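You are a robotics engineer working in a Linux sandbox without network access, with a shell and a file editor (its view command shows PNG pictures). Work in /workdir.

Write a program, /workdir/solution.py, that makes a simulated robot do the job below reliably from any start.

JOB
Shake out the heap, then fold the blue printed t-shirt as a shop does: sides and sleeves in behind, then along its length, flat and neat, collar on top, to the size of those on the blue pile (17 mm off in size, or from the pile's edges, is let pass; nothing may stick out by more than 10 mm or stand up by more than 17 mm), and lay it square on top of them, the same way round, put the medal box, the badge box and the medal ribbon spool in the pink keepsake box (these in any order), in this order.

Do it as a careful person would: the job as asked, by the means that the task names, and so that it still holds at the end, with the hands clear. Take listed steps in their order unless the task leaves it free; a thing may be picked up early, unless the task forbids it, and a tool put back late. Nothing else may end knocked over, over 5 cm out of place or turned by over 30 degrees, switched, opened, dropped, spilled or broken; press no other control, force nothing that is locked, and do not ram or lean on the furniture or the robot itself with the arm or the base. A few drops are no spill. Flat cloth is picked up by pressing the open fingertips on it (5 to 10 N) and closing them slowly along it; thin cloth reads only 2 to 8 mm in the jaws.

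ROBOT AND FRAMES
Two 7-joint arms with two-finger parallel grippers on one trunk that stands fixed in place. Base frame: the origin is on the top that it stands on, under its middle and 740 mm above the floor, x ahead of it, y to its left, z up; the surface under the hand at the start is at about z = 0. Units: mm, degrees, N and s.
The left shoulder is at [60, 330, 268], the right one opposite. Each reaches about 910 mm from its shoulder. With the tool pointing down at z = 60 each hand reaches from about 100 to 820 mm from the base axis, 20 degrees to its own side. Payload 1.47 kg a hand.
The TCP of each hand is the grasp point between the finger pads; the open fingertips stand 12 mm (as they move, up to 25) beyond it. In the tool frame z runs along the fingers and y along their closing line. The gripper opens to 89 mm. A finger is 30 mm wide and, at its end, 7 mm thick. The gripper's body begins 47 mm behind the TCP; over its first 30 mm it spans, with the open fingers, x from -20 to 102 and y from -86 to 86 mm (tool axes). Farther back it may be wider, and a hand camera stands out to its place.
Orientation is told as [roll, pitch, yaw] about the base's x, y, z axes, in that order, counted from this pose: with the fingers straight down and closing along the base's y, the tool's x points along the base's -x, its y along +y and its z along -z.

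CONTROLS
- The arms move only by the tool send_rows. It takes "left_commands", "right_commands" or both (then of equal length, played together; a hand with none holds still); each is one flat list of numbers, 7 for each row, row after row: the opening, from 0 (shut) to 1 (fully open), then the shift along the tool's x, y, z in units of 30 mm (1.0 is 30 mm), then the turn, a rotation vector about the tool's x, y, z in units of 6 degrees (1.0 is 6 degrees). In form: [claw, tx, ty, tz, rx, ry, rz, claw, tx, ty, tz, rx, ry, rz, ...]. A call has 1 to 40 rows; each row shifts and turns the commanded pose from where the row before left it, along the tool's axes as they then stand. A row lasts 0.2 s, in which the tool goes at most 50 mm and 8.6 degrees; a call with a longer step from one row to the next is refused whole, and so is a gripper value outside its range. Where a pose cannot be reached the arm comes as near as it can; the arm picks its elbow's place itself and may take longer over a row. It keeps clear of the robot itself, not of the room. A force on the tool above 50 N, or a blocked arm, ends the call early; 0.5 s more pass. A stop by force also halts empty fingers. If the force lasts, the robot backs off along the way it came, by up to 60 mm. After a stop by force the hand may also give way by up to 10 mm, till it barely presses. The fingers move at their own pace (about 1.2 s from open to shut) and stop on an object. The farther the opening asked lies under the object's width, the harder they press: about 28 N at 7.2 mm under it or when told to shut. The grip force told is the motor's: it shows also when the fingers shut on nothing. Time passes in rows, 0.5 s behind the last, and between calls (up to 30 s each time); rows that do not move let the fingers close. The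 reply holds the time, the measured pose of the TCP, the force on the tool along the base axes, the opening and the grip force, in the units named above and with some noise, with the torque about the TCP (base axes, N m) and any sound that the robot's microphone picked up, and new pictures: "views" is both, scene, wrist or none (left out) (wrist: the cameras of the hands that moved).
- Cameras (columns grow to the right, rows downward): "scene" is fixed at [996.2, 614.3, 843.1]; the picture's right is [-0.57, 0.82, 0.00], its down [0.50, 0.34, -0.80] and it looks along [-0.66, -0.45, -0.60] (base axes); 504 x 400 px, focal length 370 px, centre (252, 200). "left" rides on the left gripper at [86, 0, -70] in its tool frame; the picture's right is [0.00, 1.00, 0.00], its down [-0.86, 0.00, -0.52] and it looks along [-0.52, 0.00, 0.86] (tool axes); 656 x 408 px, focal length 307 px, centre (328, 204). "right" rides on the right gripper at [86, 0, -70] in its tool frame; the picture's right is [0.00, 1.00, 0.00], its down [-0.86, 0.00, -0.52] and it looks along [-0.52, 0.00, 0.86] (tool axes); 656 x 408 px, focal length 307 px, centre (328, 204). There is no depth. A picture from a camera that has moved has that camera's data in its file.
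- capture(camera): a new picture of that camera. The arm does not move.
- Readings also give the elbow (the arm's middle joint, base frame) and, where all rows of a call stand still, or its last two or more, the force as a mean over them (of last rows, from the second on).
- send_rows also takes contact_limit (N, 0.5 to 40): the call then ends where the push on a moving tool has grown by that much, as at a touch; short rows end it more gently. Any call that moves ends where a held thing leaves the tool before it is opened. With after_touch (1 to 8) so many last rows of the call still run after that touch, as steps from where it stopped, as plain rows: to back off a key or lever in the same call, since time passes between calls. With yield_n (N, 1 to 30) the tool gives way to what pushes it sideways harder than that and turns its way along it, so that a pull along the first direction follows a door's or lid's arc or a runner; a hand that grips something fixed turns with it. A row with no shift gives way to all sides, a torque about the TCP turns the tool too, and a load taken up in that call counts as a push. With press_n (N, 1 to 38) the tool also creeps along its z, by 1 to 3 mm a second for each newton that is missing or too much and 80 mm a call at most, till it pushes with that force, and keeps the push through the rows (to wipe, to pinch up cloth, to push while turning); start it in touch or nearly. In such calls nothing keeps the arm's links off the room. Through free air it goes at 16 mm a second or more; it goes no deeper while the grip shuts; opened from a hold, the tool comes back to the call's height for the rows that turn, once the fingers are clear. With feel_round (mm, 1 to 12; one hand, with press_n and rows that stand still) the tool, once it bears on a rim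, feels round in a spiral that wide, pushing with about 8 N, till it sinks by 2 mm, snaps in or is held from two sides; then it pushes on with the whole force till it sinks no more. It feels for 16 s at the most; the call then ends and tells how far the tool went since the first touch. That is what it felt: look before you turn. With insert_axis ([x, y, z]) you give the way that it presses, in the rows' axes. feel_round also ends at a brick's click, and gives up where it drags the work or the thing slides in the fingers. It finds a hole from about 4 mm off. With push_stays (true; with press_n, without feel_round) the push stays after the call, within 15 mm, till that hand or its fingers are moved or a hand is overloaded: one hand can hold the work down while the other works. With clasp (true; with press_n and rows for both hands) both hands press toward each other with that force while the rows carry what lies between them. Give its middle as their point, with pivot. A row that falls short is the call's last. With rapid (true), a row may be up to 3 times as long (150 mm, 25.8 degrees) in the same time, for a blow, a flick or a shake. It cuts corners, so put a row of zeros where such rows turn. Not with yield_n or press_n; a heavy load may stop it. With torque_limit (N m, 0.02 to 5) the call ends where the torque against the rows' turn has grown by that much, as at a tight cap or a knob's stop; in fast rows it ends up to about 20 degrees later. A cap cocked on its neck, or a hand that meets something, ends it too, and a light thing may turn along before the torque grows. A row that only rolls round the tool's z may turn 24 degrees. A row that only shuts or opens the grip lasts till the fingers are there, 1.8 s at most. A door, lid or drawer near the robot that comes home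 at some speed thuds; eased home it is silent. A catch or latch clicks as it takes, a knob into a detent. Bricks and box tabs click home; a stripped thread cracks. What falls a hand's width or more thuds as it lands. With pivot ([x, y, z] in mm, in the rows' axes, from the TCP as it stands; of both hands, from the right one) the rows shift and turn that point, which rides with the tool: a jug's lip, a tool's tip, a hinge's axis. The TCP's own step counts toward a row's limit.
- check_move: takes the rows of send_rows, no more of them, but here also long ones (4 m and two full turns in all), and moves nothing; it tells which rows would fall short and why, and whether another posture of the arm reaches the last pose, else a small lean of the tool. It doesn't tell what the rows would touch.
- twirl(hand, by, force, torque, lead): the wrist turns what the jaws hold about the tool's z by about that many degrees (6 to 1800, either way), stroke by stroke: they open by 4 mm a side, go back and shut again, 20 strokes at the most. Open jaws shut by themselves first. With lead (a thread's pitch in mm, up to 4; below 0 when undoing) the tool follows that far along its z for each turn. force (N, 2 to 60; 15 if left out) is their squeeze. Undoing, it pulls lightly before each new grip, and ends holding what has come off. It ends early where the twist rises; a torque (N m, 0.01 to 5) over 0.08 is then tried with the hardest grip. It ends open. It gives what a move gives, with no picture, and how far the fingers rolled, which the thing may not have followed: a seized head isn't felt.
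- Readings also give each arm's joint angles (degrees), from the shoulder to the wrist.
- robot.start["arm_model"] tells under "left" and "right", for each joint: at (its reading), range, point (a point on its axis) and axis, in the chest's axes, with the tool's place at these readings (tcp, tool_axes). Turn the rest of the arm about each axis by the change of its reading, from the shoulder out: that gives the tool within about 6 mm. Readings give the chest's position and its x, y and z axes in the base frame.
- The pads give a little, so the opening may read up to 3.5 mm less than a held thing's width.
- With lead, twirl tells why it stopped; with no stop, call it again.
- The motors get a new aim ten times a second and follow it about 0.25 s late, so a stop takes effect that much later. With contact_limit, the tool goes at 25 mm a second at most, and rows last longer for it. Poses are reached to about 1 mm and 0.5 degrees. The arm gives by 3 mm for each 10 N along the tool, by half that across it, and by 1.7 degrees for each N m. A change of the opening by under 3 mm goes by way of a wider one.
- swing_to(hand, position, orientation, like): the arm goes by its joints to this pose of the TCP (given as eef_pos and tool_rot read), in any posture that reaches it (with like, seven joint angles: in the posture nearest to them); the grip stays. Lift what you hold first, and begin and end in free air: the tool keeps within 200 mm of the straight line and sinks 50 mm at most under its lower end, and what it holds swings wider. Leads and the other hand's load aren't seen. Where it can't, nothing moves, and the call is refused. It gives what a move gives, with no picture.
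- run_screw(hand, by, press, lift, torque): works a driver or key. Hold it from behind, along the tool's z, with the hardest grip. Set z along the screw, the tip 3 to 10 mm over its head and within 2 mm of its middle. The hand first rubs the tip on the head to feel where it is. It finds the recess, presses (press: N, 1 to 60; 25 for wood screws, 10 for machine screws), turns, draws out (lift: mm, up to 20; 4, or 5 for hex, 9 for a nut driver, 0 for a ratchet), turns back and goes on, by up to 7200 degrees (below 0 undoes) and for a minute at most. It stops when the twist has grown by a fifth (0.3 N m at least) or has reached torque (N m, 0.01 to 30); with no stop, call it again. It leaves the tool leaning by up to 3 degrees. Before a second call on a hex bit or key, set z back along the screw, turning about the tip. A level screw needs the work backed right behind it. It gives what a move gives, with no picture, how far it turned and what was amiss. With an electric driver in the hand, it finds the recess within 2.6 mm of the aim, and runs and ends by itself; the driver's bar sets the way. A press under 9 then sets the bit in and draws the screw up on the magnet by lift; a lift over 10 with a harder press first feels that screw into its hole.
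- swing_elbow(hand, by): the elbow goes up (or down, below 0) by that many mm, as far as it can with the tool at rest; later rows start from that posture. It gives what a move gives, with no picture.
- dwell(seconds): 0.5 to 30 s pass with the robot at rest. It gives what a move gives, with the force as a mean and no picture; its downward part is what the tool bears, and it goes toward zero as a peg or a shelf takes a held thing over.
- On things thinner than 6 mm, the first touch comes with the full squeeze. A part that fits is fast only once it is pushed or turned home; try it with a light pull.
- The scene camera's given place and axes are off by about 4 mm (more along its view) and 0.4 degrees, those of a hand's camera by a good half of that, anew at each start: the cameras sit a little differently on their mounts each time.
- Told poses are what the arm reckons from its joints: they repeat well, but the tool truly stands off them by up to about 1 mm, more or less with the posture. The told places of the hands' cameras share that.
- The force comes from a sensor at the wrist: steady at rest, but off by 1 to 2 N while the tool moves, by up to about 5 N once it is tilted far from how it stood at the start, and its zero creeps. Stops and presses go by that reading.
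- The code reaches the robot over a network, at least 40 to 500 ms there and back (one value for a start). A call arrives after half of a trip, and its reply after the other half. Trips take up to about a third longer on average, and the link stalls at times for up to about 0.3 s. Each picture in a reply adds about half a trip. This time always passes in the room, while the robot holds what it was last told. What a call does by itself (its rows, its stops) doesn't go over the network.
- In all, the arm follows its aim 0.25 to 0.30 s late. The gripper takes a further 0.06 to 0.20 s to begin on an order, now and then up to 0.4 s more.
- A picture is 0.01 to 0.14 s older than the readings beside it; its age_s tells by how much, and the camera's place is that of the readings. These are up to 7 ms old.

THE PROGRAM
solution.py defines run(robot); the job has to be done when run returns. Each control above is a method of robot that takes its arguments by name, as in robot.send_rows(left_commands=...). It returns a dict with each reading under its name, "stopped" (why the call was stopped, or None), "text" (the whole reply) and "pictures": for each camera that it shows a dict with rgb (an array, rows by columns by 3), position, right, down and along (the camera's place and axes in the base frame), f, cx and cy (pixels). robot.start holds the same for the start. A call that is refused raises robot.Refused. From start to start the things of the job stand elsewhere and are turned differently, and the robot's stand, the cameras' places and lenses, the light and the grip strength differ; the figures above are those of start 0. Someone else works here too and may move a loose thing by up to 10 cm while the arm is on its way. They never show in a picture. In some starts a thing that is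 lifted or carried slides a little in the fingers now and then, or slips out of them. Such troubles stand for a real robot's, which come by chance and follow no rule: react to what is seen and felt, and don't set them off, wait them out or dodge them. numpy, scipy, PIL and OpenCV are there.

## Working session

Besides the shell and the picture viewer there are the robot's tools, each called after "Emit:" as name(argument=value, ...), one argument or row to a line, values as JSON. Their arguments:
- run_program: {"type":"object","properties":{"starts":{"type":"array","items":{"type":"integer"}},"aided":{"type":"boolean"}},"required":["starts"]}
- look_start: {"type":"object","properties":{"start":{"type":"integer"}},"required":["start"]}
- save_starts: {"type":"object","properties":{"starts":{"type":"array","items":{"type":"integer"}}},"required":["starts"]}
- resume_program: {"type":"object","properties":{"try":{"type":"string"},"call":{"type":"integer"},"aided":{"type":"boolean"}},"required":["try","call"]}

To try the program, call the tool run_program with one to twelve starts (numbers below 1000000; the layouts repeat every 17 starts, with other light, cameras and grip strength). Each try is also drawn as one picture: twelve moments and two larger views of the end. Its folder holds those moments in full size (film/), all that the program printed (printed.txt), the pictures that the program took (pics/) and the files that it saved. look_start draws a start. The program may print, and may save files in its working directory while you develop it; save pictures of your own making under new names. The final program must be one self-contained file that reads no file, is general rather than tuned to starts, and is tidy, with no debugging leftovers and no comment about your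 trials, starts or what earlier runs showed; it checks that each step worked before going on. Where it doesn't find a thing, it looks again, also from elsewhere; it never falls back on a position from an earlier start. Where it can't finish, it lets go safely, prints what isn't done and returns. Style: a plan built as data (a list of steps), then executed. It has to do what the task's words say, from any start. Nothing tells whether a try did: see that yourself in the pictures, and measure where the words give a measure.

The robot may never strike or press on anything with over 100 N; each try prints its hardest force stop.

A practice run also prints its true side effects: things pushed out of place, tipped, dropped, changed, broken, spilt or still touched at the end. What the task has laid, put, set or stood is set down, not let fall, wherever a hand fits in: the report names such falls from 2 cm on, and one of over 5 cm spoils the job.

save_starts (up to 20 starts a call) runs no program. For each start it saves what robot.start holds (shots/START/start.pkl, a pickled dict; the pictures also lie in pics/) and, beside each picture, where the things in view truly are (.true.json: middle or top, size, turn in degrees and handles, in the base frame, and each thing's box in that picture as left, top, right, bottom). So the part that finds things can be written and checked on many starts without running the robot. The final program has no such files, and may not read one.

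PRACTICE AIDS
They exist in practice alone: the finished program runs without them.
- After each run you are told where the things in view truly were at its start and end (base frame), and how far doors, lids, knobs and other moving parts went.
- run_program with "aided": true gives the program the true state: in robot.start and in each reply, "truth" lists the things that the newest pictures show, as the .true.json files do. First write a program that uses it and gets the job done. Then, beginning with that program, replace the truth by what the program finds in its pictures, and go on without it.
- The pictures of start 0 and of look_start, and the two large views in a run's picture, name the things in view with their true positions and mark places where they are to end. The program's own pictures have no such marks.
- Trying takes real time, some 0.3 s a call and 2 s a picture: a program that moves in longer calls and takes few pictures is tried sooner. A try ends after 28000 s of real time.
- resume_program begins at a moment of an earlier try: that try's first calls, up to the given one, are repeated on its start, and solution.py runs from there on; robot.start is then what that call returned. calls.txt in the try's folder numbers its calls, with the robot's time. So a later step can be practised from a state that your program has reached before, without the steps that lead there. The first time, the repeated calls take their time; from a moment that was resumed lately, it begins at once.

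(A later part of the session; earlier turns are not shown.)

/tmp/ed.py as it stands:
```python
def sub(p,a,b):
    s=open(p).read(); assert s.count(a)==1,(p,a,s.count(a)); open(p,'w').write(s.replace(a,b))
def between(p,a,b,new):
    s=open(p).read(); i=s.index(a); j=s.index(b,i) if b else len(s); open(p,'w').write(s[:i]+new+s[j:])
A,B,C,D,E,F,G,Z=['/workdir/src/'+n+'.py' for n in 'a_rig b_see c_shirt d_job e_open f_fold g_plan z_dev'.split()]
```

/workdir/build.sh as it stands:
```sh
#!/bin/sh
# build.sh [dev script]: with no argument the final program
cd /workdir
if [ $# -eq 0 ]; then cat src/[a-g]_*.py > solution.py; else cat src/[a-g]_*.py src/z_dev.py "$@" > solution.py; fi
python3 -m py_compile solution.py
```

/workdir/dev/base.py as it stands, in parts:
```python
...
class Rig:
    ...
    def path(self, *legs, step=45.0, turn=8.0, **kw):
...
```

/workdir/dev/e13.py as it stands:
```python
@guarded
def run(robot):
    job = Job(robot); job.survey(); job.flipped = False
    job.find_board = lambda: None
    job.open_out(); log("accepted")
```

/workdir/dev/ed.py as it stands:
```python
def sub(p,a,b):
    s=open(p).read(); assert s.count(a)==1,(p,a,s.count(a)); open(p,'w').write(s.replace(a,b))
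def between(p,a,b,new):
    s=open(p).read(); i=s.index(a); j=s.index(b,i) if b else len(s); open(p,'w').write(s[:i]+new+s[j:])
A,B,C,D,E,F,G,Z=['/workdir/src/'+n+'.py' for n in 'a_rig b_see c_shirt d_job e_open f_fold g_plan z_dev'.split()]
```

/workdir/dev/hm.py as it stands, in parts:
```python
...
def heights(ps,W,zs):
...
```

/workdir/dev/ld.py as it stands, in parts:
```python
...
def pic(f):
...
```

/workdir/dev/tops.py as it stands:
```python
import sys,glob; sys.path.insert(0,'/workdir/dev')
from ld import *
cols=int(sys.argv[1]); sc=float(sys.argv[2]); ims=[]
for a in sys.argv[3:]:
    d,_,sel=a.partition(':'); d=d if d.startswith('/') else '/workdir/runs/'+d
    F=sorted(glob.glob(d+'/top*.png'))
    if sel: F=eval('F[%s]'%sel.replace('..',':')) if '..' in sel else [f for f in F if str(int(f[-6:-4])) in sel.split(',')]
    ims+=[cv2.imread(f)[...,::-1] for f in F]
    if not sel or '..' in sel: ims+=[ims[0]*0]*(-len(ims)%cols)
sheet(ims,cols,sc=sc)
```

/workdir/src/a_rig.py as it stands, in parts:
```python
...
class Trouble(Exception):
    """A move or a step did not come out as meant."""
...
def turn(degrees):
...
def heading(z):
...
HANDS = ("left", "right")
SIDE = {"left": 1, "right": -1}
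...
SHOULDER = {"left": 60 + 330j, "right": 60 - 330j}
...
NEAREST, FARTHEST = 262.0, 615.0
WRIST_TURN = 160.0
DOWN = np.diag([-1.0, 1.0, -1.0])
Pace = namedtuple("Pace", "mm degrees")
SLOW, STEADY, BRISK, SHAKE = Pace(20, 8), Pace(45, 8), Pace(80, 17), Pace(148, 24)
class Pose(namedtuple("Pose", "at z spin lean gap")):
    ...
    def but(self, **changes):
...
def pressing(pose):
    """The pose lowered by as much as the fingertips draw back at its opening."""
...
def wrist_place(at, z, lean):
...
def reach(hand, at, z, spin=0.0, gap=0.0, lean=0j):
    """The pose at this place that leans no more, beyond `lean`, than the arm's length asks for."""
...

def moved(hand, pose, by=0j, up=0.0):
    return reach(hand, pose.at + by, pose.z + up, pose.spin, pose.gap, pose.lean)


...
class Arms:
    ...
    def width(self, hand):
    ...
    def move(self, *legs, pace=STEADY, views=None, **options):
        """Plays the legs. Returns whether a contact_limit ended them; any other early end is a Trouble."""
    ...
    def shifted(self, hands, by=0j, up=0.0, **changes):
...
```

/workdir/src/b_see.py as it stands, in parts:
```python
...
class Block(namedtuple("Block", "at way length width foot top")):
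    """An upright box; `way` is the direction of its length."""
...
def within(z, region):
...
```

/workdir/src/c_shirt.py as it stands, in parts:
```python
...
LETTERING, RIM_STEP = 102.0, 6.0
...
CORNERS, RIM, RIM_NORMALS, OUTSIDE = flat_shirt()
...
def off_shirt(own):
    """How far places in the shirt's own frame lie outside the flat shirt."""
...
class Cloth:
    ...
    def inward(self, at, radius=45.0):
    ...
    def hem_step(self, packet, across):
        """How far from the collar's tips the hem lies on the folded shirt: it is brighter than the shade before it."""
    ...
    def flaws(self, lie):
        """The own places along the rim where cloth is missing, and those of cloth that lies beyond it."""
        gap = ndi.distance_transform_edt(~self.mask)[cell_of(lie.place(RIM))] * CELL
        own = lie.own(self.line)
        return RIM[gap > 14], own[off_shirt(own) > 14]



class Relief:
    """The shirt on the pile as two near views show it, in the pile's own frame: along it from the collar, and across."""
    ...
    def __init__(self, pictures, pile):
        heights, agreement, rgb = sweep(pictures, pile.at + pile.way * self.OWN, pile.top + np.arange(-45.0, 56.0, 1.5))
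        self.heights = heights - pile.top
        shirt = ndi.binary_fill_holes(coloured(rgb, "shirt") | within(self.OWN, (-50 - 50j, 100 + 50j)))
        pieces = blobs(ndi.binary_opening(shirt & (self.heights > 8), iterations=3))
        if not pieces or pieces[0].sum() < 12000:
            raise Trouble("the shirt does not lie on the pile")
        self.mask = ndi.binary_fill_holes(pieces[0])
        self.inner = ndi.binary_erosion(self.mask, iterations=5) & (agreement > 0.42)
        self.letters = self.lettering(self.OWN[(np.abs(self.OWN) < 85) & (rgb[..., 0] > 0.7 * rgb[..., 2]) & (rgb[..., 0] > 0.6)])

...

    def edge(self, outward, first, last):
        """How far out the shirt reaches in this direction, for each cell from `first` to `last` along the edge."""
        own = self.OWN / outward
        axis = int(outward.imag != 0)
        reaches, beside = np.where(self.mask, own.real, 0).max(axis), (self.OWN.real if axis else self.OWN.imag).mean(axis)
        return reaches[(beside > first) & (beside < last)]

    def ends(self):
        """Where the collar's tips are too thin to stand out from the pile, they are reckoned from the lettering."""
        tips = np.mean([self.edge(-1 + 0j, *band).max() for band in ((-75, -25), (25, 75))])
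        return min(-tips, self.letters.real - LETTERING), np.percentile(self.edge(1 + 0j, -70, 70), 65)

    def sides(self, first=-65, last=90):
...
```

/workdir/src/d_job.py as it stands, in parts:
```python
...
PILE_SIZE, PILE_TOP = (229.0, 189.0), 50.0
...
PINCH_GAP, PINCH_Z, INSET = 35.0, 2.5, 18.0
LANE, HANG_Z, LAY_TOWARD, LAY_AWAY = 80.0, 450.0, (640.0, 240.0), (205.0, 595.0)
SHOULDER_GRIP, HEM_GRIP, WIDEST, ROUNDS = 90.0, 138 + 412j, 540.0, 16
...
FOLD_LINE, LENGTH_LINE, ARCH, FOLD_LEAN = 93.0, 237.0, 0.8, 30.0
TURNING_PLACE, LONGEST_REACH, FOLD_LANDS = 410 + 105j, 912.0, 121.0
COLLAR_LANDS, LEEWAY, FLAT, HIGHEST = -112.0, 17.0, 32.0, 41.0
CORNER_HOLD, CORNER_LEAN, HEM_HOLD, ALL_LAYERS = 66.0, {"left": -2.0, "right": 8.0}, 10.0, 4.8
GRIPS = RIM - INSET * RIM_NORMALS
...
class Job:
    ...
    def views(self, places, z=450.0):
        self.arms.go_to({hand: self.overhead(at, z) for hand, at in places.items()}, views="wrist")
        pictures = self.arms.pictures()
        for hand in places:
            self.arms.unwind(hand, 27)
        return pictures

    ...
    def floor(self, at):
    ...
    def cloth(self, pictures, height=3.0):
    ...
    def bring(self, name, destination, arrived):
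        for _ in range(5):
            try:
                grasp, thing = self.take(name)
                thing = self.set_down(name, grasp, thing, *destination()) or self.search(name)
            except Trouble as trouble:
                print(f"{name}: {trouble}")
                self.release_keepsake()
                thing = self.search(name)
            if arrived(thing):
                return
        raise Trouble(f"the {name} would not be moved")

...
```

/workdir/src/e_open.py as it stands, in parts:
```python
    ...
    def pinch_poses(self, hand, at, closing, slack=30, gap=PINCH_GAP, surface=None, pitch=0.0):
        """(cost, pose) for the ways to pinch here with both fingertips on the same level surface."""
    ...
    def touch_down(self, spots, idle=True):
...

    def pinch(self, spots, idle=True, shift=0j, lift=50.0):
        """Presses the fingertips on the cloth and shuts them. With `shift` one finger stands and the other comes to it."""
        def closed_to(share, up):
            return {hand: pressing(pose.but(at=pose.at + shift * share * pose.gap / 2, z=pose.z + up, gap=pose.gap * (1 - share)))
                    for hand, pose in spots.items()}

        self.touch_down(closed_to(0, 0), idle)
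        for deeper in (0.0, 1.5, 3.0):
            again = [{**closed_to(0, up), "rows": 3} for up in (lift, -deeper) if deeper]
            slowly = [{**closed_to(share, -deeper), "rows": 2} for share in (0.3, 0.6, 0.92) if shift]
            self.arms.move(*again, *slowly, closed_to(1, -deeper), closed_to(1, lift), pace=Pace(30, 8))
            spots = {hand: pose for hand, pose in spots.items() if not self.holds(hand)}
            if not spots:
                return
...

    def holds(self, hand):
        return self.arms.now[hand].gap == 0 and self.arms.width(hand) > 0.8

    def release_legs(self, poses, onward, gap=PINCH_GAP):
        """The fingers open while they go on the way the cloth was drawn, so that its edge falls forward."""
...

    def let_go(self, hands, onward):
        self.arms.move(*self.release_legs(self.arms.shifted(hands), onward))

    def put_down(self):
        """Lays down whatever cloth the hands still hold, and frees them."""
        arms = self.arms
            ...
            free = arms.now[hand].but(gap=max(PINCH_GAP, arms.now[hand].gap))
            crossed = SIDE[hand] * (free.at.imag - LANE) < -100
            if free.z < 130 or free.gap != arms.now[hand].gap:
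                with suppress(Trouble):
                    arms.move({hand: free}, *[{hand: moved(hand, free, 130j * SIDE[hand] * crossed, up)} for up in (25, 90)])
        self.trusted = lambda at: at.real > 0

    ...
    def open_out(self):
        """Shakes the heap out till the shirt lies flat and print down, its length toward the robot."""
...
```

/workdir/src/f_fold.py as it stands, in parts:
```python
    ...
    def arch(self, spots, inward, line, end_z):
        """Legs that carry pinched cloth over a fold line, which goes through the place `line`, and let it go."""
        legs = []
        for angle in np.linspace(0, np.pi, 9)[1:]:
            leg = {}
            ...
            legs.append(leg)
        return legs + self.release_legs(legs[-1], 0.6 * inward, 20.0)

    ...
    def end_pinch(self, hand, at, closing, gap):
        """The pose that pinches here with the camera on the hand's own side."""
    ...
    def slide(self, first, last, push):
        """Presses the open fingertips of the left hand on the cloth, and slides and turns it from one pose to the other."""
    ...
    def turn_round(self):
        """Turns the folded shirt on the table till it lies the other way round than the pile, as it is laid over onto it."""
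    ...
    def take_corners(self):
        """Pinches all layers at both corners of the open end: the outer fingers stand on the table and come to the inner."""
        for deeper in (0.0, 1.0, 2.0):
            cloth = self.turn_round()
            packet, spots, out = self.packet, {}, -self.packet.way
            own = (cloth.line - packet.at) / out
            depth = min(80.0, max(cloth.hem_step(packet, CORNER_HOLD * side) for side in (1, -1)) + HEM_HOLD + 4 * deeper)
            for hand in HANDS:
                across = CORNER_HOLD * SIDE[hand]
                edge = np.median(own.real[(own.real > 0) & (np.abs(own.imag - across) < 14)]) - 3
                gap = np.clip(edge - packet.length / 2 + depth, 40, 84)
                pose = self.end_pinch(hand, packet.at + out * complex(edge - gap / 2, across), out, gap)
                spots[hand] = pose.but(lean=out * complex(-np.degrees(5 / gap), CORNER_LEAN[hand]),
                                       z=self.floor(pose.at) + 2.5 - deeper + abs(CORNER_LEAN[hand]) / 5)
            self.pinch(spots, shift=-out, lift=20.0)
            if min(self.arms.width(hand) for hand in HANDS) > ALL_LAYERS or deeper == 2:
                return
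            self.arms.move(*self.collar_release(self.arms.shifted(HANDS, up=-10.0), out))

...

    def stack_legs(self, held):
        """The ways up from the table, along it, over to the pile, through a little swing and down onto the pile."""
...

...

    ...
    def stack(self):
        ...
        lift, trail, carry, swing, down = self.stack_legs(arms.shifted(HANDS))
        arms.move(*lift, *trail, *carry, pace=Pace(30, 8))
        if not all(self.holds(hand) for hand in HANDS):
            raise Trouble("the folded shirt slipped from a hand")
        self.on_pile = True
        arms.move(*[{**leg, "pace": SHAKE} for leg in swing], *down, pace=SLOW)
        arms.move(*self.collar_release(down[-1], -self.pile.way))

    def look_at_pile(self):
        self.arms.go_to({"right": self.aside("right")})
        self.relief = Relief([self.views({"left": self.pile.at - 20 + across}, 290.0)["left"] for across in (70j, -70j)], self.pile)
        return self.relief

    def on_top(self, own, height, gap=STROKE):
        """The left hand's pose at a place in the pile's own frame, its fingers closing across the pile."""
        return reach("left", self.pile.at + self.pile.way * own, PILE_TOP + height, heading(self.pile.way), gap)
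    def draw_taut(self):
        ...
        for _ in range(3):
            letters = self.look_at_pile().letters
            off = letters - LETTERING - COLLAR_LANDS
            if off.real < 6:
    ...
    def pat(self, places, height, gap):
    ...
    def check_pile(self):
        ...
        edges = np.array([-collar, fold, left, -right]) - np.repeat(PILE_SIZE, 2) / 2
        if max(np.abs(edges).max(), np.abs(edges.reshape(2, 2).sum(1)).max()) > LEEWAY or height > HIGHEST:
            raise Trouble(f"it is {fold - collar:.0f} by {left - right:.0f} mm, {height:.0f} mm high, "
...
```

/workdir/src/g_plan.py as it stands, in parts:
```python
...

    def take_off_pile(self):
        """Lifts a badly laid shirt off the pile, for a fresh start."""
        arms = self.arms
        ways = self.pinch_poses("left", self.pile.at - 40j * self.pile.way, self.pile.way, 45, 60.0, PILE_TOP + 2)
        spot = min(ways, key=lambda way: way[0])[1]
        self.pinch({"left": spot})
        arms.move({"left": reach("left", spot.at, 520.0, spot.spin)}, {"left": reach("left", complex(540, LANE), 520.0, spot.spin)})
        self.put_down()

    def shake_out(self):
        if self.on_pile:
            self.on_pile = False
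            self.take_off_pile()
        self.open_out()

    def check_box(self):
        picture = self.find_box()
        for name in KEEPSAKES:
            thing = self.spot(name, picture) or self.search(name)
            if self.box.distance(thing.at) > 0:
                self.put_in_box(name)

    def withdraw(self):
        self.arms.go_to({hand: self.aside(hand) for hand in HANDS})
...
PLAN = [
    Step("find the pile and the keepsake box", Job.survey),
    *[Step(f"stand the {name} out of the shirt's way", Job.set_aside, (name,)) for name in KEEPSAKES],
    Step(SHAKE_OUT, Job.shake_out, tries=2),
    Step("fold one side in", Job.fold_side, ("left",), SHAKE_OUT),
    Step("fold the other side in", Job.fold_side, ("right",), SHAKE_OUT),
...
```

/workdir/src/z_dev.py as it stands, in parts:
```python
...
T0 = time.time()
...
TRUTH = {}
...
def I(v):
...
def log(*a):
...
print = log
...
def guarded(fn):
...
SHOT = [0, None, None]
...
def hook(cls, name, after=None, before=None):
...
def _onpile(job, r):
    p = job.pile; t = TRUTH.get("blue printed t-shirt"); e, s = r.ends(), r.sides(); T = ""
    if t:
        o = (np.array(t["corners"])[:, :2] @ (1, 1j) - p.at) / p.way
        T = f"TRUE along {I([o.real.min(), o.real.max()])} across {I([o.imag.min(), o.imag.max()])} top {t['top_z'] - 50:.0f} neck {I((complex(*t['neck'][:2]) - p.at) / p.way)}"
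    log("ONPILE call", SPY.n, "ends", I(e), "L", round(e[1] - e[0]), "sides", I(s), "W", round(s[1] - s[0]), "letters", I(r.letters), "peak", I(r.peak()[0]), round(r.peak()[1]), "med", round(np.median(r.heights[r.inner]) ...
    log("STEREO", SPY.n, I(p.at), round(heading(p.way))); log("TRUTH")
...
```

View /workdir/dev/v.png

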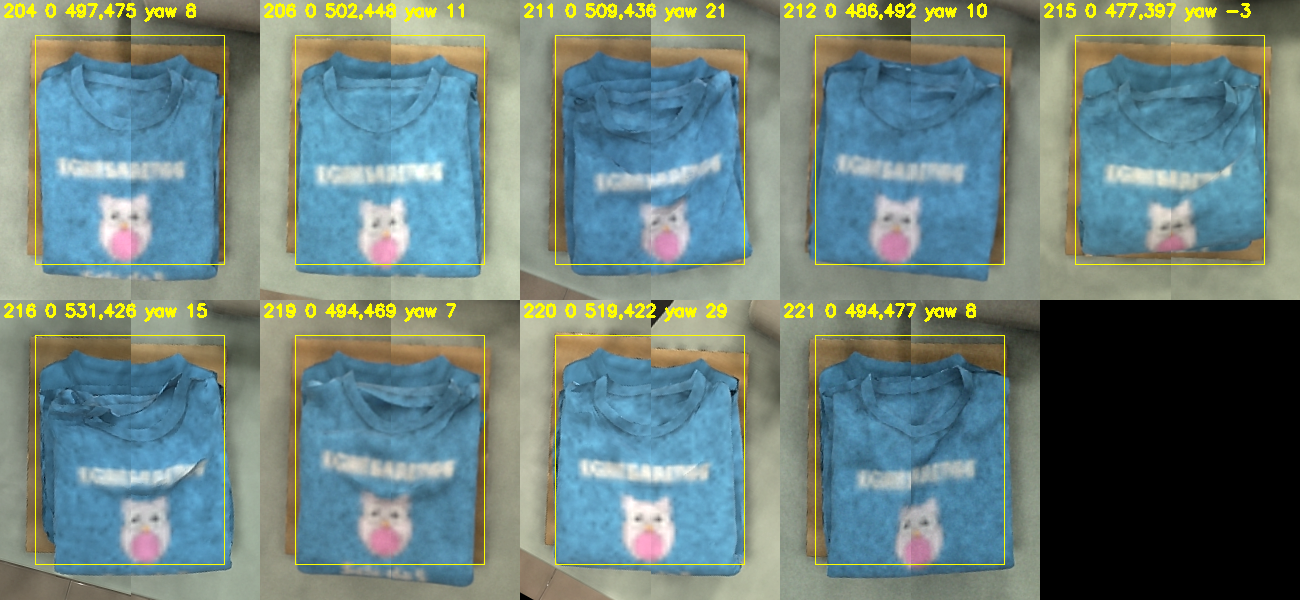

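```bash
cd /workdir; for s in 212 204 206 221; do grep -E "^(LOOK|BLOCK|HEM|PINCH|SLIDE|ONPILE|STEP|could)|stack:|pinch:" runs/027_start$s/log.txt | sed -n '/lay the shirt on/,/draw its/p' | sed 's/ j\[[^]]*\]//g' | cut -c1-170; done; python3 dev/tops.py 4 1.15 027_start212:-4..
```

```text
STEP lay the shirt on the pile call 89 t 230.8
  #90 stack:1442 t233 w2320 |l [447,491,424] F[0,0,0] g89.0 
LOOK 11 call 91 area 39304 own [[572,39,18],[576,103,28],[527,50,15],[522,123,18]] neck [622,79,2] top 38.0 open 0.28
BLOCK [512,69] -177 231 180 beyond 2 widths [173,180,182,178]
HEM 41.0
HEM 41.0
PINCH take_corners l [591,139] z3 spin 93 lean 7 r [586,6] z4 spin -87 lean 11
  #92 pinch:986 t239 w2345 |l [594,139,29] F[-1,0,4] g40.3 |r [590,4,30] F[0,-1,3] g39.7 
  #93 pinch:990 t241 w2421 |l [573,140,48] F[0,0,0] g6.4 |r [569,2,49] F[0,0,0] g6.4 
  #94 stack:1445 t251 w2683 |l [432,200,279] F[-1,0,0] g6.4 |r [422,63,280] F[1,1,1] g6.1 
  #95 stack:1445 t255 w2758 |l [417,548,277] F[-1,0,1] g6.4 |r [426,402,264] F[1,2,1] g5.1 
  #96 stack:1449 t258 w2817 |l [422,549,92] F[0,0,1] g6.4 |r [427,408,89] F[1,2,3] g5.1 
  #97 stack:1450 t261 w2873 |l [343,536,172] F[0,0,0] g29.4 |r [347,395,167] F[1,1,1] g29.4 
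STEP draw its front taut call 97 t 260.6
STEP lay the shirt on the pile call 132 t 372.0
  #133 stack:1442 t375 w3624 |l [456,475,426] F[0,0,0] g88.9 
LOOK 18 call 134 area 39592 own [[598,57,14],[593,135,16],[535,53,10],[560,87,20]] neck [633,88,2] top 38.0 open 0.28
BLOCK [526,78] -173 232 176 beyond 5 widths [185,184,176,172]
HEM 63.0
HEM 53.0
PINCH take_corners l [590,152] z3 spin 97 lean 5 r [608,21] z4 spin -83 lean 9
  #135 pinch:986 t382 w3643 |l [595,157,27] F[-1,0,5] g58.7 |r [611,18,26] F[0,-1,4] g64.8 
  #136 pinch:990 t385 w3715 |l [564,153,48] F[0,0,0] g7.6 |r [578,15,48] F[0,0,0] g9.4 
  #137 stack:1445 t395 w3906 |l [430,228,267] F[0,0,0] g7.2 |r [431,89,265] F[-1,0,0] g8.6 
  #138 stack:1445 t399 w4021 |l [434,534,266] F[0,-1,0] g7.2 |r [450,387,248] F[-1,0,0] g8.6 
  #139 stack:1449 t403 w4124 |l [442,536,93] F[1,-1,1] g7.2 |r [454,395,86] F[-1,0,1] g8.3 
  #140 stack:1450 t406 w4170 |l [362,524,172] F[0,0,0] g29.9 |r [375,383,165] F[-1,-1,1] g29.5 
STEP draw its front taut call 140 t 405.7
STEP lay the shirt on the pile call 99 t 265.2
  #100 stack:1442 t268 w2509 |l [462,448,426] F[-2,0,0] g88.4 
LOOK 13 call 102 area 39224 own [[574,5,30],[568,90,23],[527,8,12],[503,81,23]] neck [616,48,2] top 42.0 open 0.28
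BLOCK [507,49] -175 225 183 beyond 5 widths [169,187,184,191]
HEM 47.0
HEM 49.0
PINCH take_corners l [578,122] z3 spin 95 lean 6 r [589,-10] z4 spin -85 lean 10
  #103 pinch:986 t277 w2560 |l [581,122,29] F[0,1,7] g46.7 |r [593,-12,30] F[0,-1,5] g46.4 
  #104 pinch:990 t281 w2660 |l [557,121,48] F[0,0,0] g5.2 |r [568,-14,49] F[0,0,0] g5.2 
  #105 stack:1445 t291 w2893 |l [432,223,272] F[-2,-1,0] g5.2 |r [435,86,272] F[0,0,0] g4.9 
  #106 stack:1445 t295 w2990 |l [456,507,269] F[-2,0,0] g4.9 |r [477,365,255] F[1,-2,0] g4.9 
  #107 stack:1449 t299 w3100 |l [438,504,92] F[-1,0,2] g5.2 |r [457,369,89] F[1,0,1] g4.3 
  #108 stack:1450 t301 w3162 |l [358,488,171] F[-2,0,0] g29.6 |r [378,354,168] F[1,-1,0] g29.6 
STEP draw its front taut call 108 t 301.4
STEP lay the shirt on the pile call 90 t 250.6
  #91 stack:1442 t253 w2205 |l [453,478,423] F[0,0,0] g88.8 
LOOK 11 call 93 area 42764 own [[610,-2,18],[604,95,24],[528,55,17],[582,48,13]] neck [642,56,2] top 35.0 open 0.3
BLOCK [531,45] -177 232 192 beyond 7 widths [192,196,193,194]
HEM 41.0
HEM 41.0
PINCH take_corners l [613,116] z3 spin 93 lean 7 r [619,-16] z4 spin -87 lean 11
  #94 pinch:986 t261 w2235 |l [617,116,30] F[0,0,5] g41.2 |r [623,-18,30] F[0,-1,4] g40.4 
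  #95 pinch:990 t264 w2323 |l [595,115,47] F[0,0,0] g1.6 |r [602,-20,48] F[0,0,0] g2.0 
LOOK 12 call 97 area 42736 own [[609,-3,15],[610,92,16],[528,57,17],[581,49,13]] neck [641,54,2] top 35.0 open 0.3
BLOCK [531,46] -179 229 194 beyond 7 widths [196,198,196,193]
HEM 51.0
HEM 43.0
PINCH take_corners l [607,114] z2 spin 91 lean 6 r [609,-18] z3 spin -89 lean 10
  #98 pinch:986 t274 w2397 |l [611,113,27] F[-2,0,7] g56.0 |r [612,-20,28] F[-2,-1,7] g54.4 
  #99 pinch:990 t277 w2513 |l [582,114,47] F[0,-1,0] g8.0 |r [584,-22,48] F[0,0,0] g5.2 
  #100 stack:1445 t287 w2762 |l [430,254,271] F[0,0,-1] g7.6 |r [432,117,270] F[-1,0,0] g5.2 
  #101 stack:1445 t291 w2846 |l [431,535,268] F[0,-1,0] g7.6 |r [446,390,254] F[-2,0,0] g5.2 
  #102 stack:1449 t294 w2942 |l [434,535,91] F[1,0,1] g7.6 |r [446,396,86] F[-1,0,0] g4.8 
  #103 stack:1450 t297 w3003 |l [354,523,172] F[0,0,0] g30.0 |r [368,384,167] F[-2,0,0] g30.4 
STEP draw its front taut call 103 t 296.6
```

View /workdir/dev/v.png

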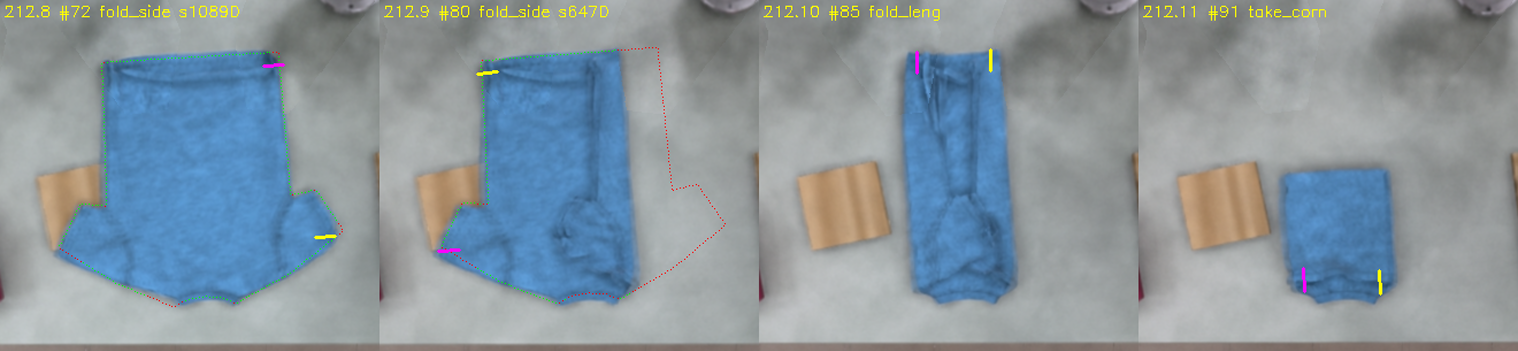

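```bash
cd /workdir; cat > /tmp/edit1.py <<'EOF'
import sys; sys.path.insert(0,'/workdir/dev')
from ed import *
# arch: less lean toward the robot, wrist turn eased
between(F,'        legs = []\n        for angle in np.linspace(0, np.pi, 9)[1:]:','        return legs + self.release_legs(legs[-1], 0.6','''        legs, lean = [], -inward * FOLD_LEAN * (1 + 0.6 * min(0.0, inward.real))
        for angle in np.linspace(0, np.pi, 9)[1:]:
            leg = {}
            for hand, pose in spots.items():
                radius = ((line - pose.at) / inward).real
                z = max(pose.z + 12, ARCH * radius * np.sin(angle) + end_z * angle / np.pi)
                at = pose.at + inward * radius * (1 - np.cos(angle))
                leg[hand] = eased(hand, reach(hand, at, z, pose.spin, 0.0, pose.lean + lean * angle / np.pi))
            legs.append(leg)
''')
sub(A,'def moved(hand','''def eased(hand, pose):
    """The pose spun back as far as is needed to keep the wrist's last joint off its stop."""
    bearing = heading(wrist_place(pose.at, pose.z, pose.lean)[0] - SHOULDER[hand])
    return pose.but(spin=np.clip(pose.spin, bearing - EASY_TURN, bearing + EASY_TURN))


def moved(hand''')
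sub(A,'WRIST_TURN = 160.0','WRIST_TURN, EASY_TURN = 160.0, 152.0')
sub(D,'for hand, at in places.items()}, views="wrist")','for hand, at in places.items()}, {"rows": 2}, views="wrist")')
sub(D,'410 + 105j, 912.0, 121.0','410 + 105j, 912.0, 117.0')
sub(D,'{"left": -2.0, "right": 8.0}, 10.0, 4.8','{"left": -2.0, "right": 8.0}, 14.0, 4.8')
sub(D,'COLLAR_LANDS, LEEWAY, FLAT, HIGHEST = -112.0, 17.0, 32.0, 41.0','COLLAR_LANDS, LEEWAY, MOST_SLANT, FLAT, HIGHEST = -112.0, 17.0, 10.0, 32.0, 41.0')
between(E,'    def pinch(self, spots','    def holds(self','''    def pinch(self, spots, idle=True, shift=0j, lift=50.0, enough=0.0):
        """Presses the fingertips on the cloth and shuts them. With `shift` one finger stands and the other comes to it.

        A hand that takes nothing, or less than `enough` mm of cloth, tries again a little deeper."""
        def closed_to(share, up, deeper=0.0):
            return {hand: pressing(pose.but(at=pose.at + shift * (share * pose.gap / 2 + 2 * deeper), z=pose.z + up - deeper,
                                            gap=pose.gap * (1 - share))) for hand, pose in spots.items()}

        self.touch_down(closed_to(0, 0), idle)
        for deeper in (0.0, 1.5, 3.0):
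            again = [{**closed_to(0, up, deeper), "rows": 3} for up in (lift, 0) if deeper]
            slowly = [{**closed_to(share, 0, deeper), "rows": 2} for share in (0.3, 0.6, 0.92) if shift]
            self.arms.move(*again, *slowly, closed_to(1, 0, deeper), closed_to(1, lift + deeper, deeper), pace=Pace(30, 8))
            spots = {hand: pose for hand, pose in spots.items() if not self.holds(hand) or self.arms.width(hand) < enough}
            if not spots:
                break
        if not all(self.holds(hand) for hand in spots):
            raise Trouble("the fingers shut on nothing")

''')
sub(E,'''            crossed = SIDE[hand] * (free.at.imag - LANE) < -100
''','''            away = 130j * SIDE[hand] * (SIDE[hand] * (free.at.imag - LANE) < -100) + 100 * (free.at.real < 300)
''')
sub(E,'moved(hand, free, 130j * SIDE[hand] * crossed, up)} for up in (25, 90)])','moved(hand, free, away, up)} for up in (25, 90)])')
between(F,'        for deeper in (0.0, 1.0, 2.0):\n            cloth = self.turn_round()','    def stack_legs','''        cloth = self.turn_round()
        packet, spots, out = self.packet, {}, -self.packet.way
        own = (cloth.line - packet.at) / out
        inner = packet.length / 2 - min(82.0, max(cloth.hem_step(packet, CORNER_HOLD * side) for side in (1, -1)) + HEM_HOLD)
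        for hand in HANDS:
            across = CORNER_HOLD * SIDE[hand]
            edge = np.median(own.real[(own.real > 0) & (np.abs(own.imag - across) < 14)]) - 3
            gap = np.clip(edge - inner, 36, 84)
            pose = self.end_pinch(hand, packet.at + out * complex(inner + gap / 2, across), out, gap)
            spots[hand] = pose.but(lean=out * complex(-np.degrees(5 / gap), CORNER_LEAN[hand]),
                                   z=self.floor(pose.at) + 1.3 + abs(CORNER_LEAN[hand]) / 5)
        self.pinch(spots, shift=-out, lift=20.0, enough=ALL_LAYERS)

''')
between(F,'        arms.move(*lift, *trail, *carry','    def look_at_pile','''        self.on_pile = True
        arms.move(*lift, *trail, *carry, pace=Pace(30, 8))
        if not all(self.holds(hand) for hand in HANDS):
            raise Trouble("the folded shirt slipped from a hand")
        arms.move(*[{**leg, "pace": SHAKE} for leg in swing], *down, pace=SLOW)
        try:
            arms.move(*self.release_legs(down[-1], -self.pile.way, 30.0, LONG_RELEASE))
        except OutOfReach:
            arms.move(arms.shifted(HANDS, up=60.0, gap=30.0))

''')
between(E,'    def release_legs','    def let_go(self','''    def release_legs(self, poses, onward, gap=PINCH_GAP, path=RELEASE):
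        """The fingers open while they go on the way the cloth was drawn, so that its edge falls forward."""
        return [{**{hand: pose.but(at=pose.at + by * onward, z=pose.z + up, gap=gap) for hand, pose in poses.items()}, "rows": rows}
                for by, up, rows in path]

''')
sub(D,'LANE, HANG_Z,','''RELEASE = ((16, 0, 3), (34, 8, 1), (44, 80, 1))                     # onward, up, rows
LONG_RELEASE = ((14, 0, 3), (64, 0, 3), (76, 8, 1), (80, 80, 1))
LANE, HANG_Z,''')
# relief: usable also when the shirt is not there or lies askew
between(C,'        if not pieces or pieces[0].sum() < 12000:','    def edge(self','''        self.mask = ndi.binary_fill_holes(pieces[0]) if pieces else np.zeros_like(shirt)
        self.inner = ndi.binary_erosion(self.mask, iterations=5) & (agreement > 0.42)
        self.printed = self.OWN[(np.abs(self.OWN) < 85) & (rgb[..., 0] > 0.7 * rgb[..., 2]) & (rgb[..., 0] > 0.6)]

    def raised(self):
        """The places over the pile at which cloth lies on it."""
        return self.OWN[self.inner & (self.heights > 14) & within(self.OWN, (-85 - 65j, 85 + 65j))]

    def letters(self):
        """The middle of the broad line of letters on the chest, and by how many degrees it slants."""
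        printed = self.printed
        wide = printed[np.abs(printed.imag - np.median(printed.imag)) > 34] if len(printed) else printed
        if len(wide) < 40 or self.mask.sum() < 12000:
            raise Trouble("the shirt does not lie print up on the pile")
        line, ends = (part[np.abs(part.real - np.median(wide.real)) < band] for part, band in ((printed, 16), (wide, 22)))
        return (complex(ends.real.mean(), np.percentile(line.imag, (2, 98)).mean()),
                -np.degrees(np.arctan(np.polyfit(ends.imag, ends.real, 1)[0])))

''')
sub(C,'self.letters.real - LETTERING','self.letters()[0].real - LETTERING')
sub(C,'        return RIM[gap > 14], own[off_shirt(own) > 14]\n\n\n\n','        return RIM[gap > 14], own[off_shirt(own) > 14]\n\n\n')
sub(F,'letters = self.look_at_pile().letters\n','letters, _ = self.look_at_pile().letters()\n')
between(F,'        if max(np.abs(edges).max()',None,'''        slant = abs(self.relief.letters()[1])
        if max(np.abs(edges).max(), np.abs(edges.reshape(2, 2).sum(1)).max()) > LEEWAY or height > HIGHEST or slant > MOST_SLANT:
            raise Trouble(f"it is {fold - collar:.0f} by {left - right:.0f} mm, {height:.0f} mm high, turned by {slant:.0f} degrees "
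                          f"and up to {np.abs(edges).max():.0f} mm off the pile's edges")
''')
between(G,'    def take_off_pile','    def check_box','''    def take_off_pile(self):
        """Lifts a badly laid shirt off the pile, for a fresh start."""
        for _ in range(4):
            places = self.look_at_pile().raised()
            if len(places) < 1500:
                self.on_pile = False
                return
            at = self.pile.at + self.pile.way * places[np.argmin(np.abs(places - places.mean() + 30j))]
            _, spot = min(self.pinch_poses("left", at, self.pile.way, 45, surface=PILE_TOP + 3), key=lambda way: way[0])
            try:
                self.pinch({"left": spot})
                self.arms.move(*[{"left": reach("left", place, 520.0, spot.spin)} for place in (at, complex(540, LANE))])
            except Trouble as trouble:
                print(f"taking the shirt off the pile: {trouble}")
            self.put_down()
        raise Trouble("the shirt would not come off the pile")

    def shake_out(self):
        if self.on_pile:
            self.take_off_pile()
        self.open_out()

''')
sub(G,'        except Trouble as trouble:\n            print(f"could not','        except (Trouble, ValueError, IndexError) as trouble:\n            print(f"could not')
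sub(Z,'''    p = job.pile; t = TRUTH.get("blue printed t-shirt"); e, s = r.ends(), r.sides(); T = ""
''','''    p = job.pile; t = TRUTH.get("blue printed t-shirt"); T = ""
    try: e, s = r.ends(), r.sides()
    except Trouble as x: log("ONPILE call", SPY.n, "nothing:", x, "raised", len(r.raised())); log("STEREO", SPY.n, I(p.at), round(heading(p.way))); log("TRUTH"); return
''')
sub(Z,'"letters", I(r.letters),','"letters", I(r.letters()[0]), round(r.letters()[1]),')
EOF
cp -r src /tmp/src_before_029; python3 /tmp/edit1.py && grep -n "collar_release\|\.letters\b" src/*.py dev/e*.py dev/t14.py | cut -c1-150; cat dev/e9.py dev/m9.sh dev/e12.py; python3 - <<'EOF'
import json,glob
for f in sorted(glob.glob('/workdir/shots/0/pics/*scene*.true.json'))[:1]:
    for t in json.load(open(f)):
        if 'printed' in t['name']: print(t)
EOF
```

```text
src/c_shirt.py:239:        return min(-tips, self.letters()[0].real - LETTERING), np.percentile(self.edge(1 + 0j, -70, 70), 65)
src/f_fold.py:163:            letters, _ = self.look_at_pile().letters()
src/f_fold.py:190:        slant = abs(self.relief.letters()[1])
src/z_dev.py:120:    log("ONPILE call", SPY.n, "ends", I(e), "L", round(e[1] - e[0]), "sides", I(s), "W", round(s[1] - s[0]), "letters", I(r.letters()
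dev/e10.py:9:        tr = arms.tracks([{**leg, "pace": Pace(140, 40), "rows": 1} for leg in c + s + d + job.collar_release(d[-1], -job.pile.way)], Non
dev/e10.py:16:    legs = job.collar_release(down[-1], -job.pile.way)
dev/e11.py:9:    arms.move(*job.collar_release(down[-1], -job.pile.way))
dev/t14.py:10:    cv2.circle(col,px(r.letters),3,(255,255,255),-1); cv2.circle(col,px(r.peak()[0]),4,(0,0,0),1)
@guarded
def run(robot):
    job = Job(robot); job.survey(); job.flipped = False
    job.lie = job.look().lies(job.trusted)[0]
    job.fold_side("left"); job.fold_side("right"); job.fold_length(); job.stack()
cd /workdir; python3 dev/mock.py 4 3 runs/014_start4/pics/119 runs/014_start4/pics/122 runs/014_start4/pics/122 runs/014_start4/pics/130 runs/014_start4/pics/138 runs/014_start4/pics/119 runs/014_start4/pics/145 runs/017_start4/pics/158 2>&1 | tail; grep -A25 Traceback /tmp/runs/mock_start4/log.txt; tail -1 /tmp/runs/mock_start4/log.txt
@guarded
def run(robot):
    job = Job(robot); job.pile = Block(496+401j, turn(-6), 229, 189, 15, 50); job.box = Block(500-320j, 1+0j, 170, 130, 0, 45)
    job.draw_taut(); job.pat_flat()
    try: job.check_pile()
    except Trouble as t: print(t)
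    job.take_off_pile(); job.let_go_safely()Traceback (most recent call last):
  File "<stdin>", line 4, in <module>
TypeError: string indices must be integers, not 'str'
```

```bash
cd /workdir; cat > dev/full.py <<'EOF'

LIMIT = [3600]
def _budget(job, *a, **k):
    if time.time() - T0 > LIMIT[0]: raise Exception("wall budget used up")
hook(Job, "hang_from", before=_budget); hook(Job, "hang_by_tip", before=_budget)
hook(Job, "take_off_pile", before=lambda job: LIMIT.__setitem__(0, 0))
def _bare(job, *a):
    if not job.on_pile and job.relief is None:
        r = Relief([job.views({"left": job.pile.at - 20 + across}, 290.0)["left"] for across in (70j, -70j)], job.pile)
        log("BARE", round(float(np.median(r.heights[within(r.OWN, (-70 - 60j, 70 + 60j))])), 1), len(r.raised()))
hook(Job, "find_board", before=lambda job: SHOT[0] or _bare(job))
def _logged(step):
    def action(job, *a):
        log("STEP", step.name, "call", SPY.n, "t", SPY.t); step.action(job, *a)
    return step._replace(action=action)
PLAN[:] = [_logged(s) for s in PLAN]
run = guarded(run)
EOF
sed -i 's/cv2.circle(col,px(r.letters),3/cv2.circle(col,px(r.letters()[0]),3/' dev/t14.py
./build.sh dev/e9.py && sh dev/m9.sh; ./build.sh dev/e12.py; R=runs/024_start112/pics; python3 dev/mock.py 10 3 $(for i in 1 2 3 4 5 6 7 8 9 10 11 12; do echo $R/157 $R/158; done) | tail -3; grep -v "^  #" /tmp/runs/mock_start10/log.txt | cut -c1-200 | tail -22
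cat > dev/t16.py <<'EOF'
from g import *
import re
for d in sys.argv[1:]:
    L=open(f'/workdir/runs/{d}/log.txt').read()
    st=re.findall(r'STEREO (\d+) \[(-?\d+),(-?\d+)\] (-?\d+)',L)
    F=sorted(glob.glob(f'/workdir/runs/{d}/pics/*_left.png')); P=[pic(f) for f in F]
    pairs=[(k,k+1) for k in range(len(F)-1) if 400<P[k]['position'][2]<425 and 400<P[k+1]['position'][2]<425 and abs(P[k]['position'][1]-P[k+1]['position'][1]-140)<6]
    n,x,y,h=st[-1]; pile=Block(complex(int(x),int(y)),turn(int(h)),229,189,15,50); out=[]
    for a,b in (pairs[0],pairs[-1]):
        r=Relief([P[a],P[b]],pile); l,s=r.letters(); out+=[I(l),round(s,1),len(r.raised())]
    print(d,*out)
EOF
cd dev; python3 t16.py 027_start204 027_start206 027_start211 027_start212 027_start215 027_start216 027_start219 027_start220 027_start221; python3 - <<'EOF'
import json,glob
f=sorted(glob.glob('/workdir/shots/0/pics/*scene*.true.json'))[0]
print(str(json.load(open(f)))[:900])
EOF
```

```text
ok, robot time 92.2
END t 92.2 wall 4
ok, robot time 162.4
TRUTH
PINCH take_off_pile l [494,370] z56 spin 84 lean 0
ONPILE call 80 ends [-100,99] L 199 sides [-101,84] W 185 letters [2,-3] -2 peak [58,45] 41 med 26 TRUE along [-105,118] across [-384,-195] top 63 neck [-84,-285]
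STEREO 80 [496,401] -6
TRUTH
PINCH take_off_pile l [494,370] z56 spin 84 lean 0
ONPILE call 91 ends [-100,99] L 199 sides [-101,84] W 185 letters [2,-3] -2 peak [58,45] 41 med 26 TRUE along [-105,118] across [-384,-195] top 63 neck [-84,-285]
STEREO 91 [496,401] -6
TRUTH
PINCH take_off_pile l [494,370] z56 spin 84 lean 0
Traceback (most recent call last):
  File "/workdir/solution.py", line 1640, in run
    fn(SPY)
    ~~^^^^^
  File "/workdir/solution.py", line 1727, in run
    job.take_off_pile(); job.let_go_safely()
    ~~~~~~~~~~~~~~~~~^^
  File "/workdir/solution.py", line 1521, in take_off_pile
    raise Trouble("the shirt would not come off the pile")
<run_path>.Trouble: the shirt would not come off the pile

END t 162.4 wall 7
027_start204 [18,-9] -1.4 12433 [2,-3] -0.6 12089
027_start206 [23,-11] 0.8 12723 [3,-7] 1.2 11714
027_start211 [25,7] 7.8 11706 [-1,1] 9.7 12735
027_start212 [19,-9] -4.8 12899 [1,-4] -8.9 12950
027_start215 [23,-2] -1.0 11684 [-1,-4] 2.3 11929
027_start216 [22,-4] 1.3 11311 [-2,3] 6.5 13103
027_start219 [16,-2] -4.4 12619 [1,-5] -1.3 12830
027_start220 [20,-6] -1.6 10886 [-3,-1] -0.9 6403
027_start221 [23,5] 4.6 12617 [0,2] 1.5 12800
{'time_s': 0.0, 'things': [{'name': 'blue printed t-shirt', 'centre': [487.0, 106.0, 37.0], 'corners': [[578.0, 151.0, 23.0], [444.0, 211.0, 6.0], [362.0, 135.0, 3.0], [487.0, 19.0, 6.0]], 'top_z': 117.0, 'own_corners': [[480.0, 64.0, 1.0], [461.0, 114.0, 2.0], [485.0, 208.0, 1.0], [546.0, 67.0, 1.0]], 'lies_open': 0.19, 'neck': [469.0, 148.0, 41.0], 'box': [172, 253, 245, 311]}, {'name': 'medal box', 'centre': [356.0, -198.0, 19.0], 'size': [40.0, 55.0, 22.0], 'yaw': 70.0, 'tilt': 0, 'foot_top_z': [8.0, 30.0], 'box': [152, 211, 172, 227]}, {'name': 'keepsake box', 'top': [609.0, -263.0, 4.0], 'size': [124.0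, 164.0], 'yaw': -13.0}, {'name': 'badge box', 'centre': [380.0, -130.0, 20.0], 'size': [36.0, 50.0, 24.0], 'yaw': 70.0, 'tilt': 0, 'foot_top_z': [8.0, 32.0], 'box': [162, 222, 181, 238]}, {'name': 'medal ribbon spool', 'centre': [441.0, -190.0, 21.0], 'size': [36.0, 36.0, 26.0], 'yaw
```

```bash
cd /workdir; cat > /tmp/edit2.py <<'EOF'
import sys; sys.path.insert(0,'/workdir/dev')
from ed import *
between(F,'        for _ in range(3):\n            letters, _','    def pat(self','''        for _ in range(2):
            letters, slant = self.look_at_pile().letters()
            slack = letters.real - LETTERING - COLLAR_LANDS
            if slack < 6:
                return
            first = self.on_top(letters - 42, 14)
            last = self.on_top(letters - 42 - slack + 1j * np.clip(slant - letters.imag / 2, -7, 7), 14)
            self.slide(first, last.but(spin=last.spin - slant / 2), 4.0)

''')
EOF
python3 /tmp/edit2.py; ./build.sh dev/e12.py; R=runs/024_start112/pics; python3 dev/mock.py 10 3 $(for i in 1 2 3 4 5 6 7 8 9 10 11 12; do echo $R/157 $R/158; done) | tail -3; grep -v "^  #" /tmp/runs/mock_start10/log.txt | cut -c1-200 | head -12;  ./build.sh dev/e13.py; R=runs/024_start111/pics; python3 dev/mock.py 9 3 $R/001 $R/079 $R/090 $R/096 $R/114 | tail -3; grep -A20 Traceback /tmp/runs/mock_start9/log.txt; ./build.sh dev/full.py; python3 dev/mock.py 9 3 $R/001 $R/079 $R/090 $R/096 $R/114 | tail -3; grep -v "^  #" /tmp/runs/mock_start9/log.txt | cut -c1-160 | head -30
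```

```text
ok, robot time 152.8
Thu Dec 24 00:33:47 2026
ONPILE call 5 ends [-100,99] L 199 sides [-101,84] W 185 letters [2,-3] -2 peak [58,45] 41 med 26 TRUE along [-105,118] across [-384,-195] top 63 neck [-84,-285]
STEREO 5 [496,401] -6
TRUTH
SLIDE [456,402] [444,403] 1
ONPILE call 13 ends [-100,99] L 199 sides [-101,84] W 185 letters [2,-3] -2 peak [58,45] 41 med 26 TRUE along [-105,118] across [-384,-195] top 63 neck [-84,-285]
STEREO 13 [496,401] -6
TRUTH
SLIDE [456,402] [444,403] 1
ONPILE call 24 ends [-100,99] L 199 sides [-101,84] W 185 letters [2,-3] -2 peak [58,45] 41 med 26 TRUE along [-105,118] across [-384,-195] top 63 neck [-84,-285]
STEREO 24 [496,401] -6
TRUTH
ok, robot time 40.6
ok, robot time 187.4
Thu Dec 24 00:33:59 2026
STEP find the pile and the keepsake box call 0 t 0
STEP stand the medal box out of the shirt's way call 1 t 3.4
medal box: the medal box is not well in the jaws
STEP stand the badge box out of the shirt's way call 11 t 19.2
badge box: the badge box is not well in the jaws
STEP stand the medal ribbon spool out of the shirt's way call 17 t 28.0
medal ribbon spool: the medal ribbon spool is not well in the jaws
STEP shake the shirt out and lay it flat call 23 t 36.2
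BARE -7.5 1251
LOOK 1 call 27 area 146040 own [[480,64,1],[461,114,2],[485,208,1],[546,67,1]] neck [469,148,41] top 117.0 open 0.19
LIE [(1219, 92), (533, 83), (270, -119)] [645,61] down beyond 0 neck [[54,-2],[-51,-2]] hem 433 ext [[191,174],[237,232],[158,160],[157,157],[153,154]]
PINCH hang_from l [225,179] z5 spin -88 lean 12 own [135,415] r [236,-93] z2 spin -88 lean 0 own [-137,415]
LOOK 2 call 35 area 146040 own [[480,64,1],[461,114,2],[485,208,1],[546,67,1]] neck [469,148,41] top 117.0 open 0.19
LIE [(932, 91), (482, 84), (402, 98)] [648,59] down beyond 0 neck [[56,2],[-48,1]] hem 436 ext [[182,172],[238,231],[158,160],[156,158],[152,156]]
STEP fold one side in call 35 t 59.2
LOOK 3 call 36 area 146040 own [[480,64,1],[461,114,2],[485,208,1],[546,67,1]] neck [469,148,41] top 117.0 open 0.19
LIE [(1223, 92)] [645,59] down beyond 0 neck [[56,-1],[-49,-2]] hem 433 ext [[191,174],[238,230],[159,160],[157,157],[153,155]]
PINCH fold_side r [232,189] z2 spin 2 lean 0 own [145,408] l [532,279] z2 spin 2 lean 0 own [224,105]
STEP fold the other side in call 41 t 70.8
LOOK 4 call 42 area 146040 own [[480,64,1],[461,114,2],[485,208,1],[546,67,1]] neck [469,148,41] top 117.0 open 0.19
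LIE [(799, 93)] [643,65] down beyond 12 neck [[49,-4],[-55,-2]] hem 431 ext [[194,177],[233,235],[157,161],[156,157],[154,154]]
PINCH fold_side l [244,-103] z2 spin 3 lean 0 own [-146,408] r [540,-159] z10 spin 3 lean 0 own [-218,115]
STEP fold the shirt along its length call 47 t 83.4
LOOK 5 call 48 area 144536 own [[480,64,1],[461,114,2],[485,208,1],[546,67,1]] neck [469,148,41] top 117.0 open 0.19
BLOCK [430,51] -178 431 314 beyond 86 widths [398,445,318,308]
could not fold the shirt along its length: the folded shirt is 431 by 314 mm, and 86 mm stick out
STEP shake the shirt out and lay it flat call 51 t 88.6
LOOK 6 call 53 area 146040 own [[480,64,1],[461,114,2],[485,208,1],[546,67,1]] neck [469,148,41] top 117.0 open 0.19
LIE [(1219, 92), (533, 83), (270, -119)] [645,61] down beyond 0 neck [[54,-2],[-51,-2]] hem 433 ext [[191,174],[237,232],[158,160],[157,157],[153,154]]
```

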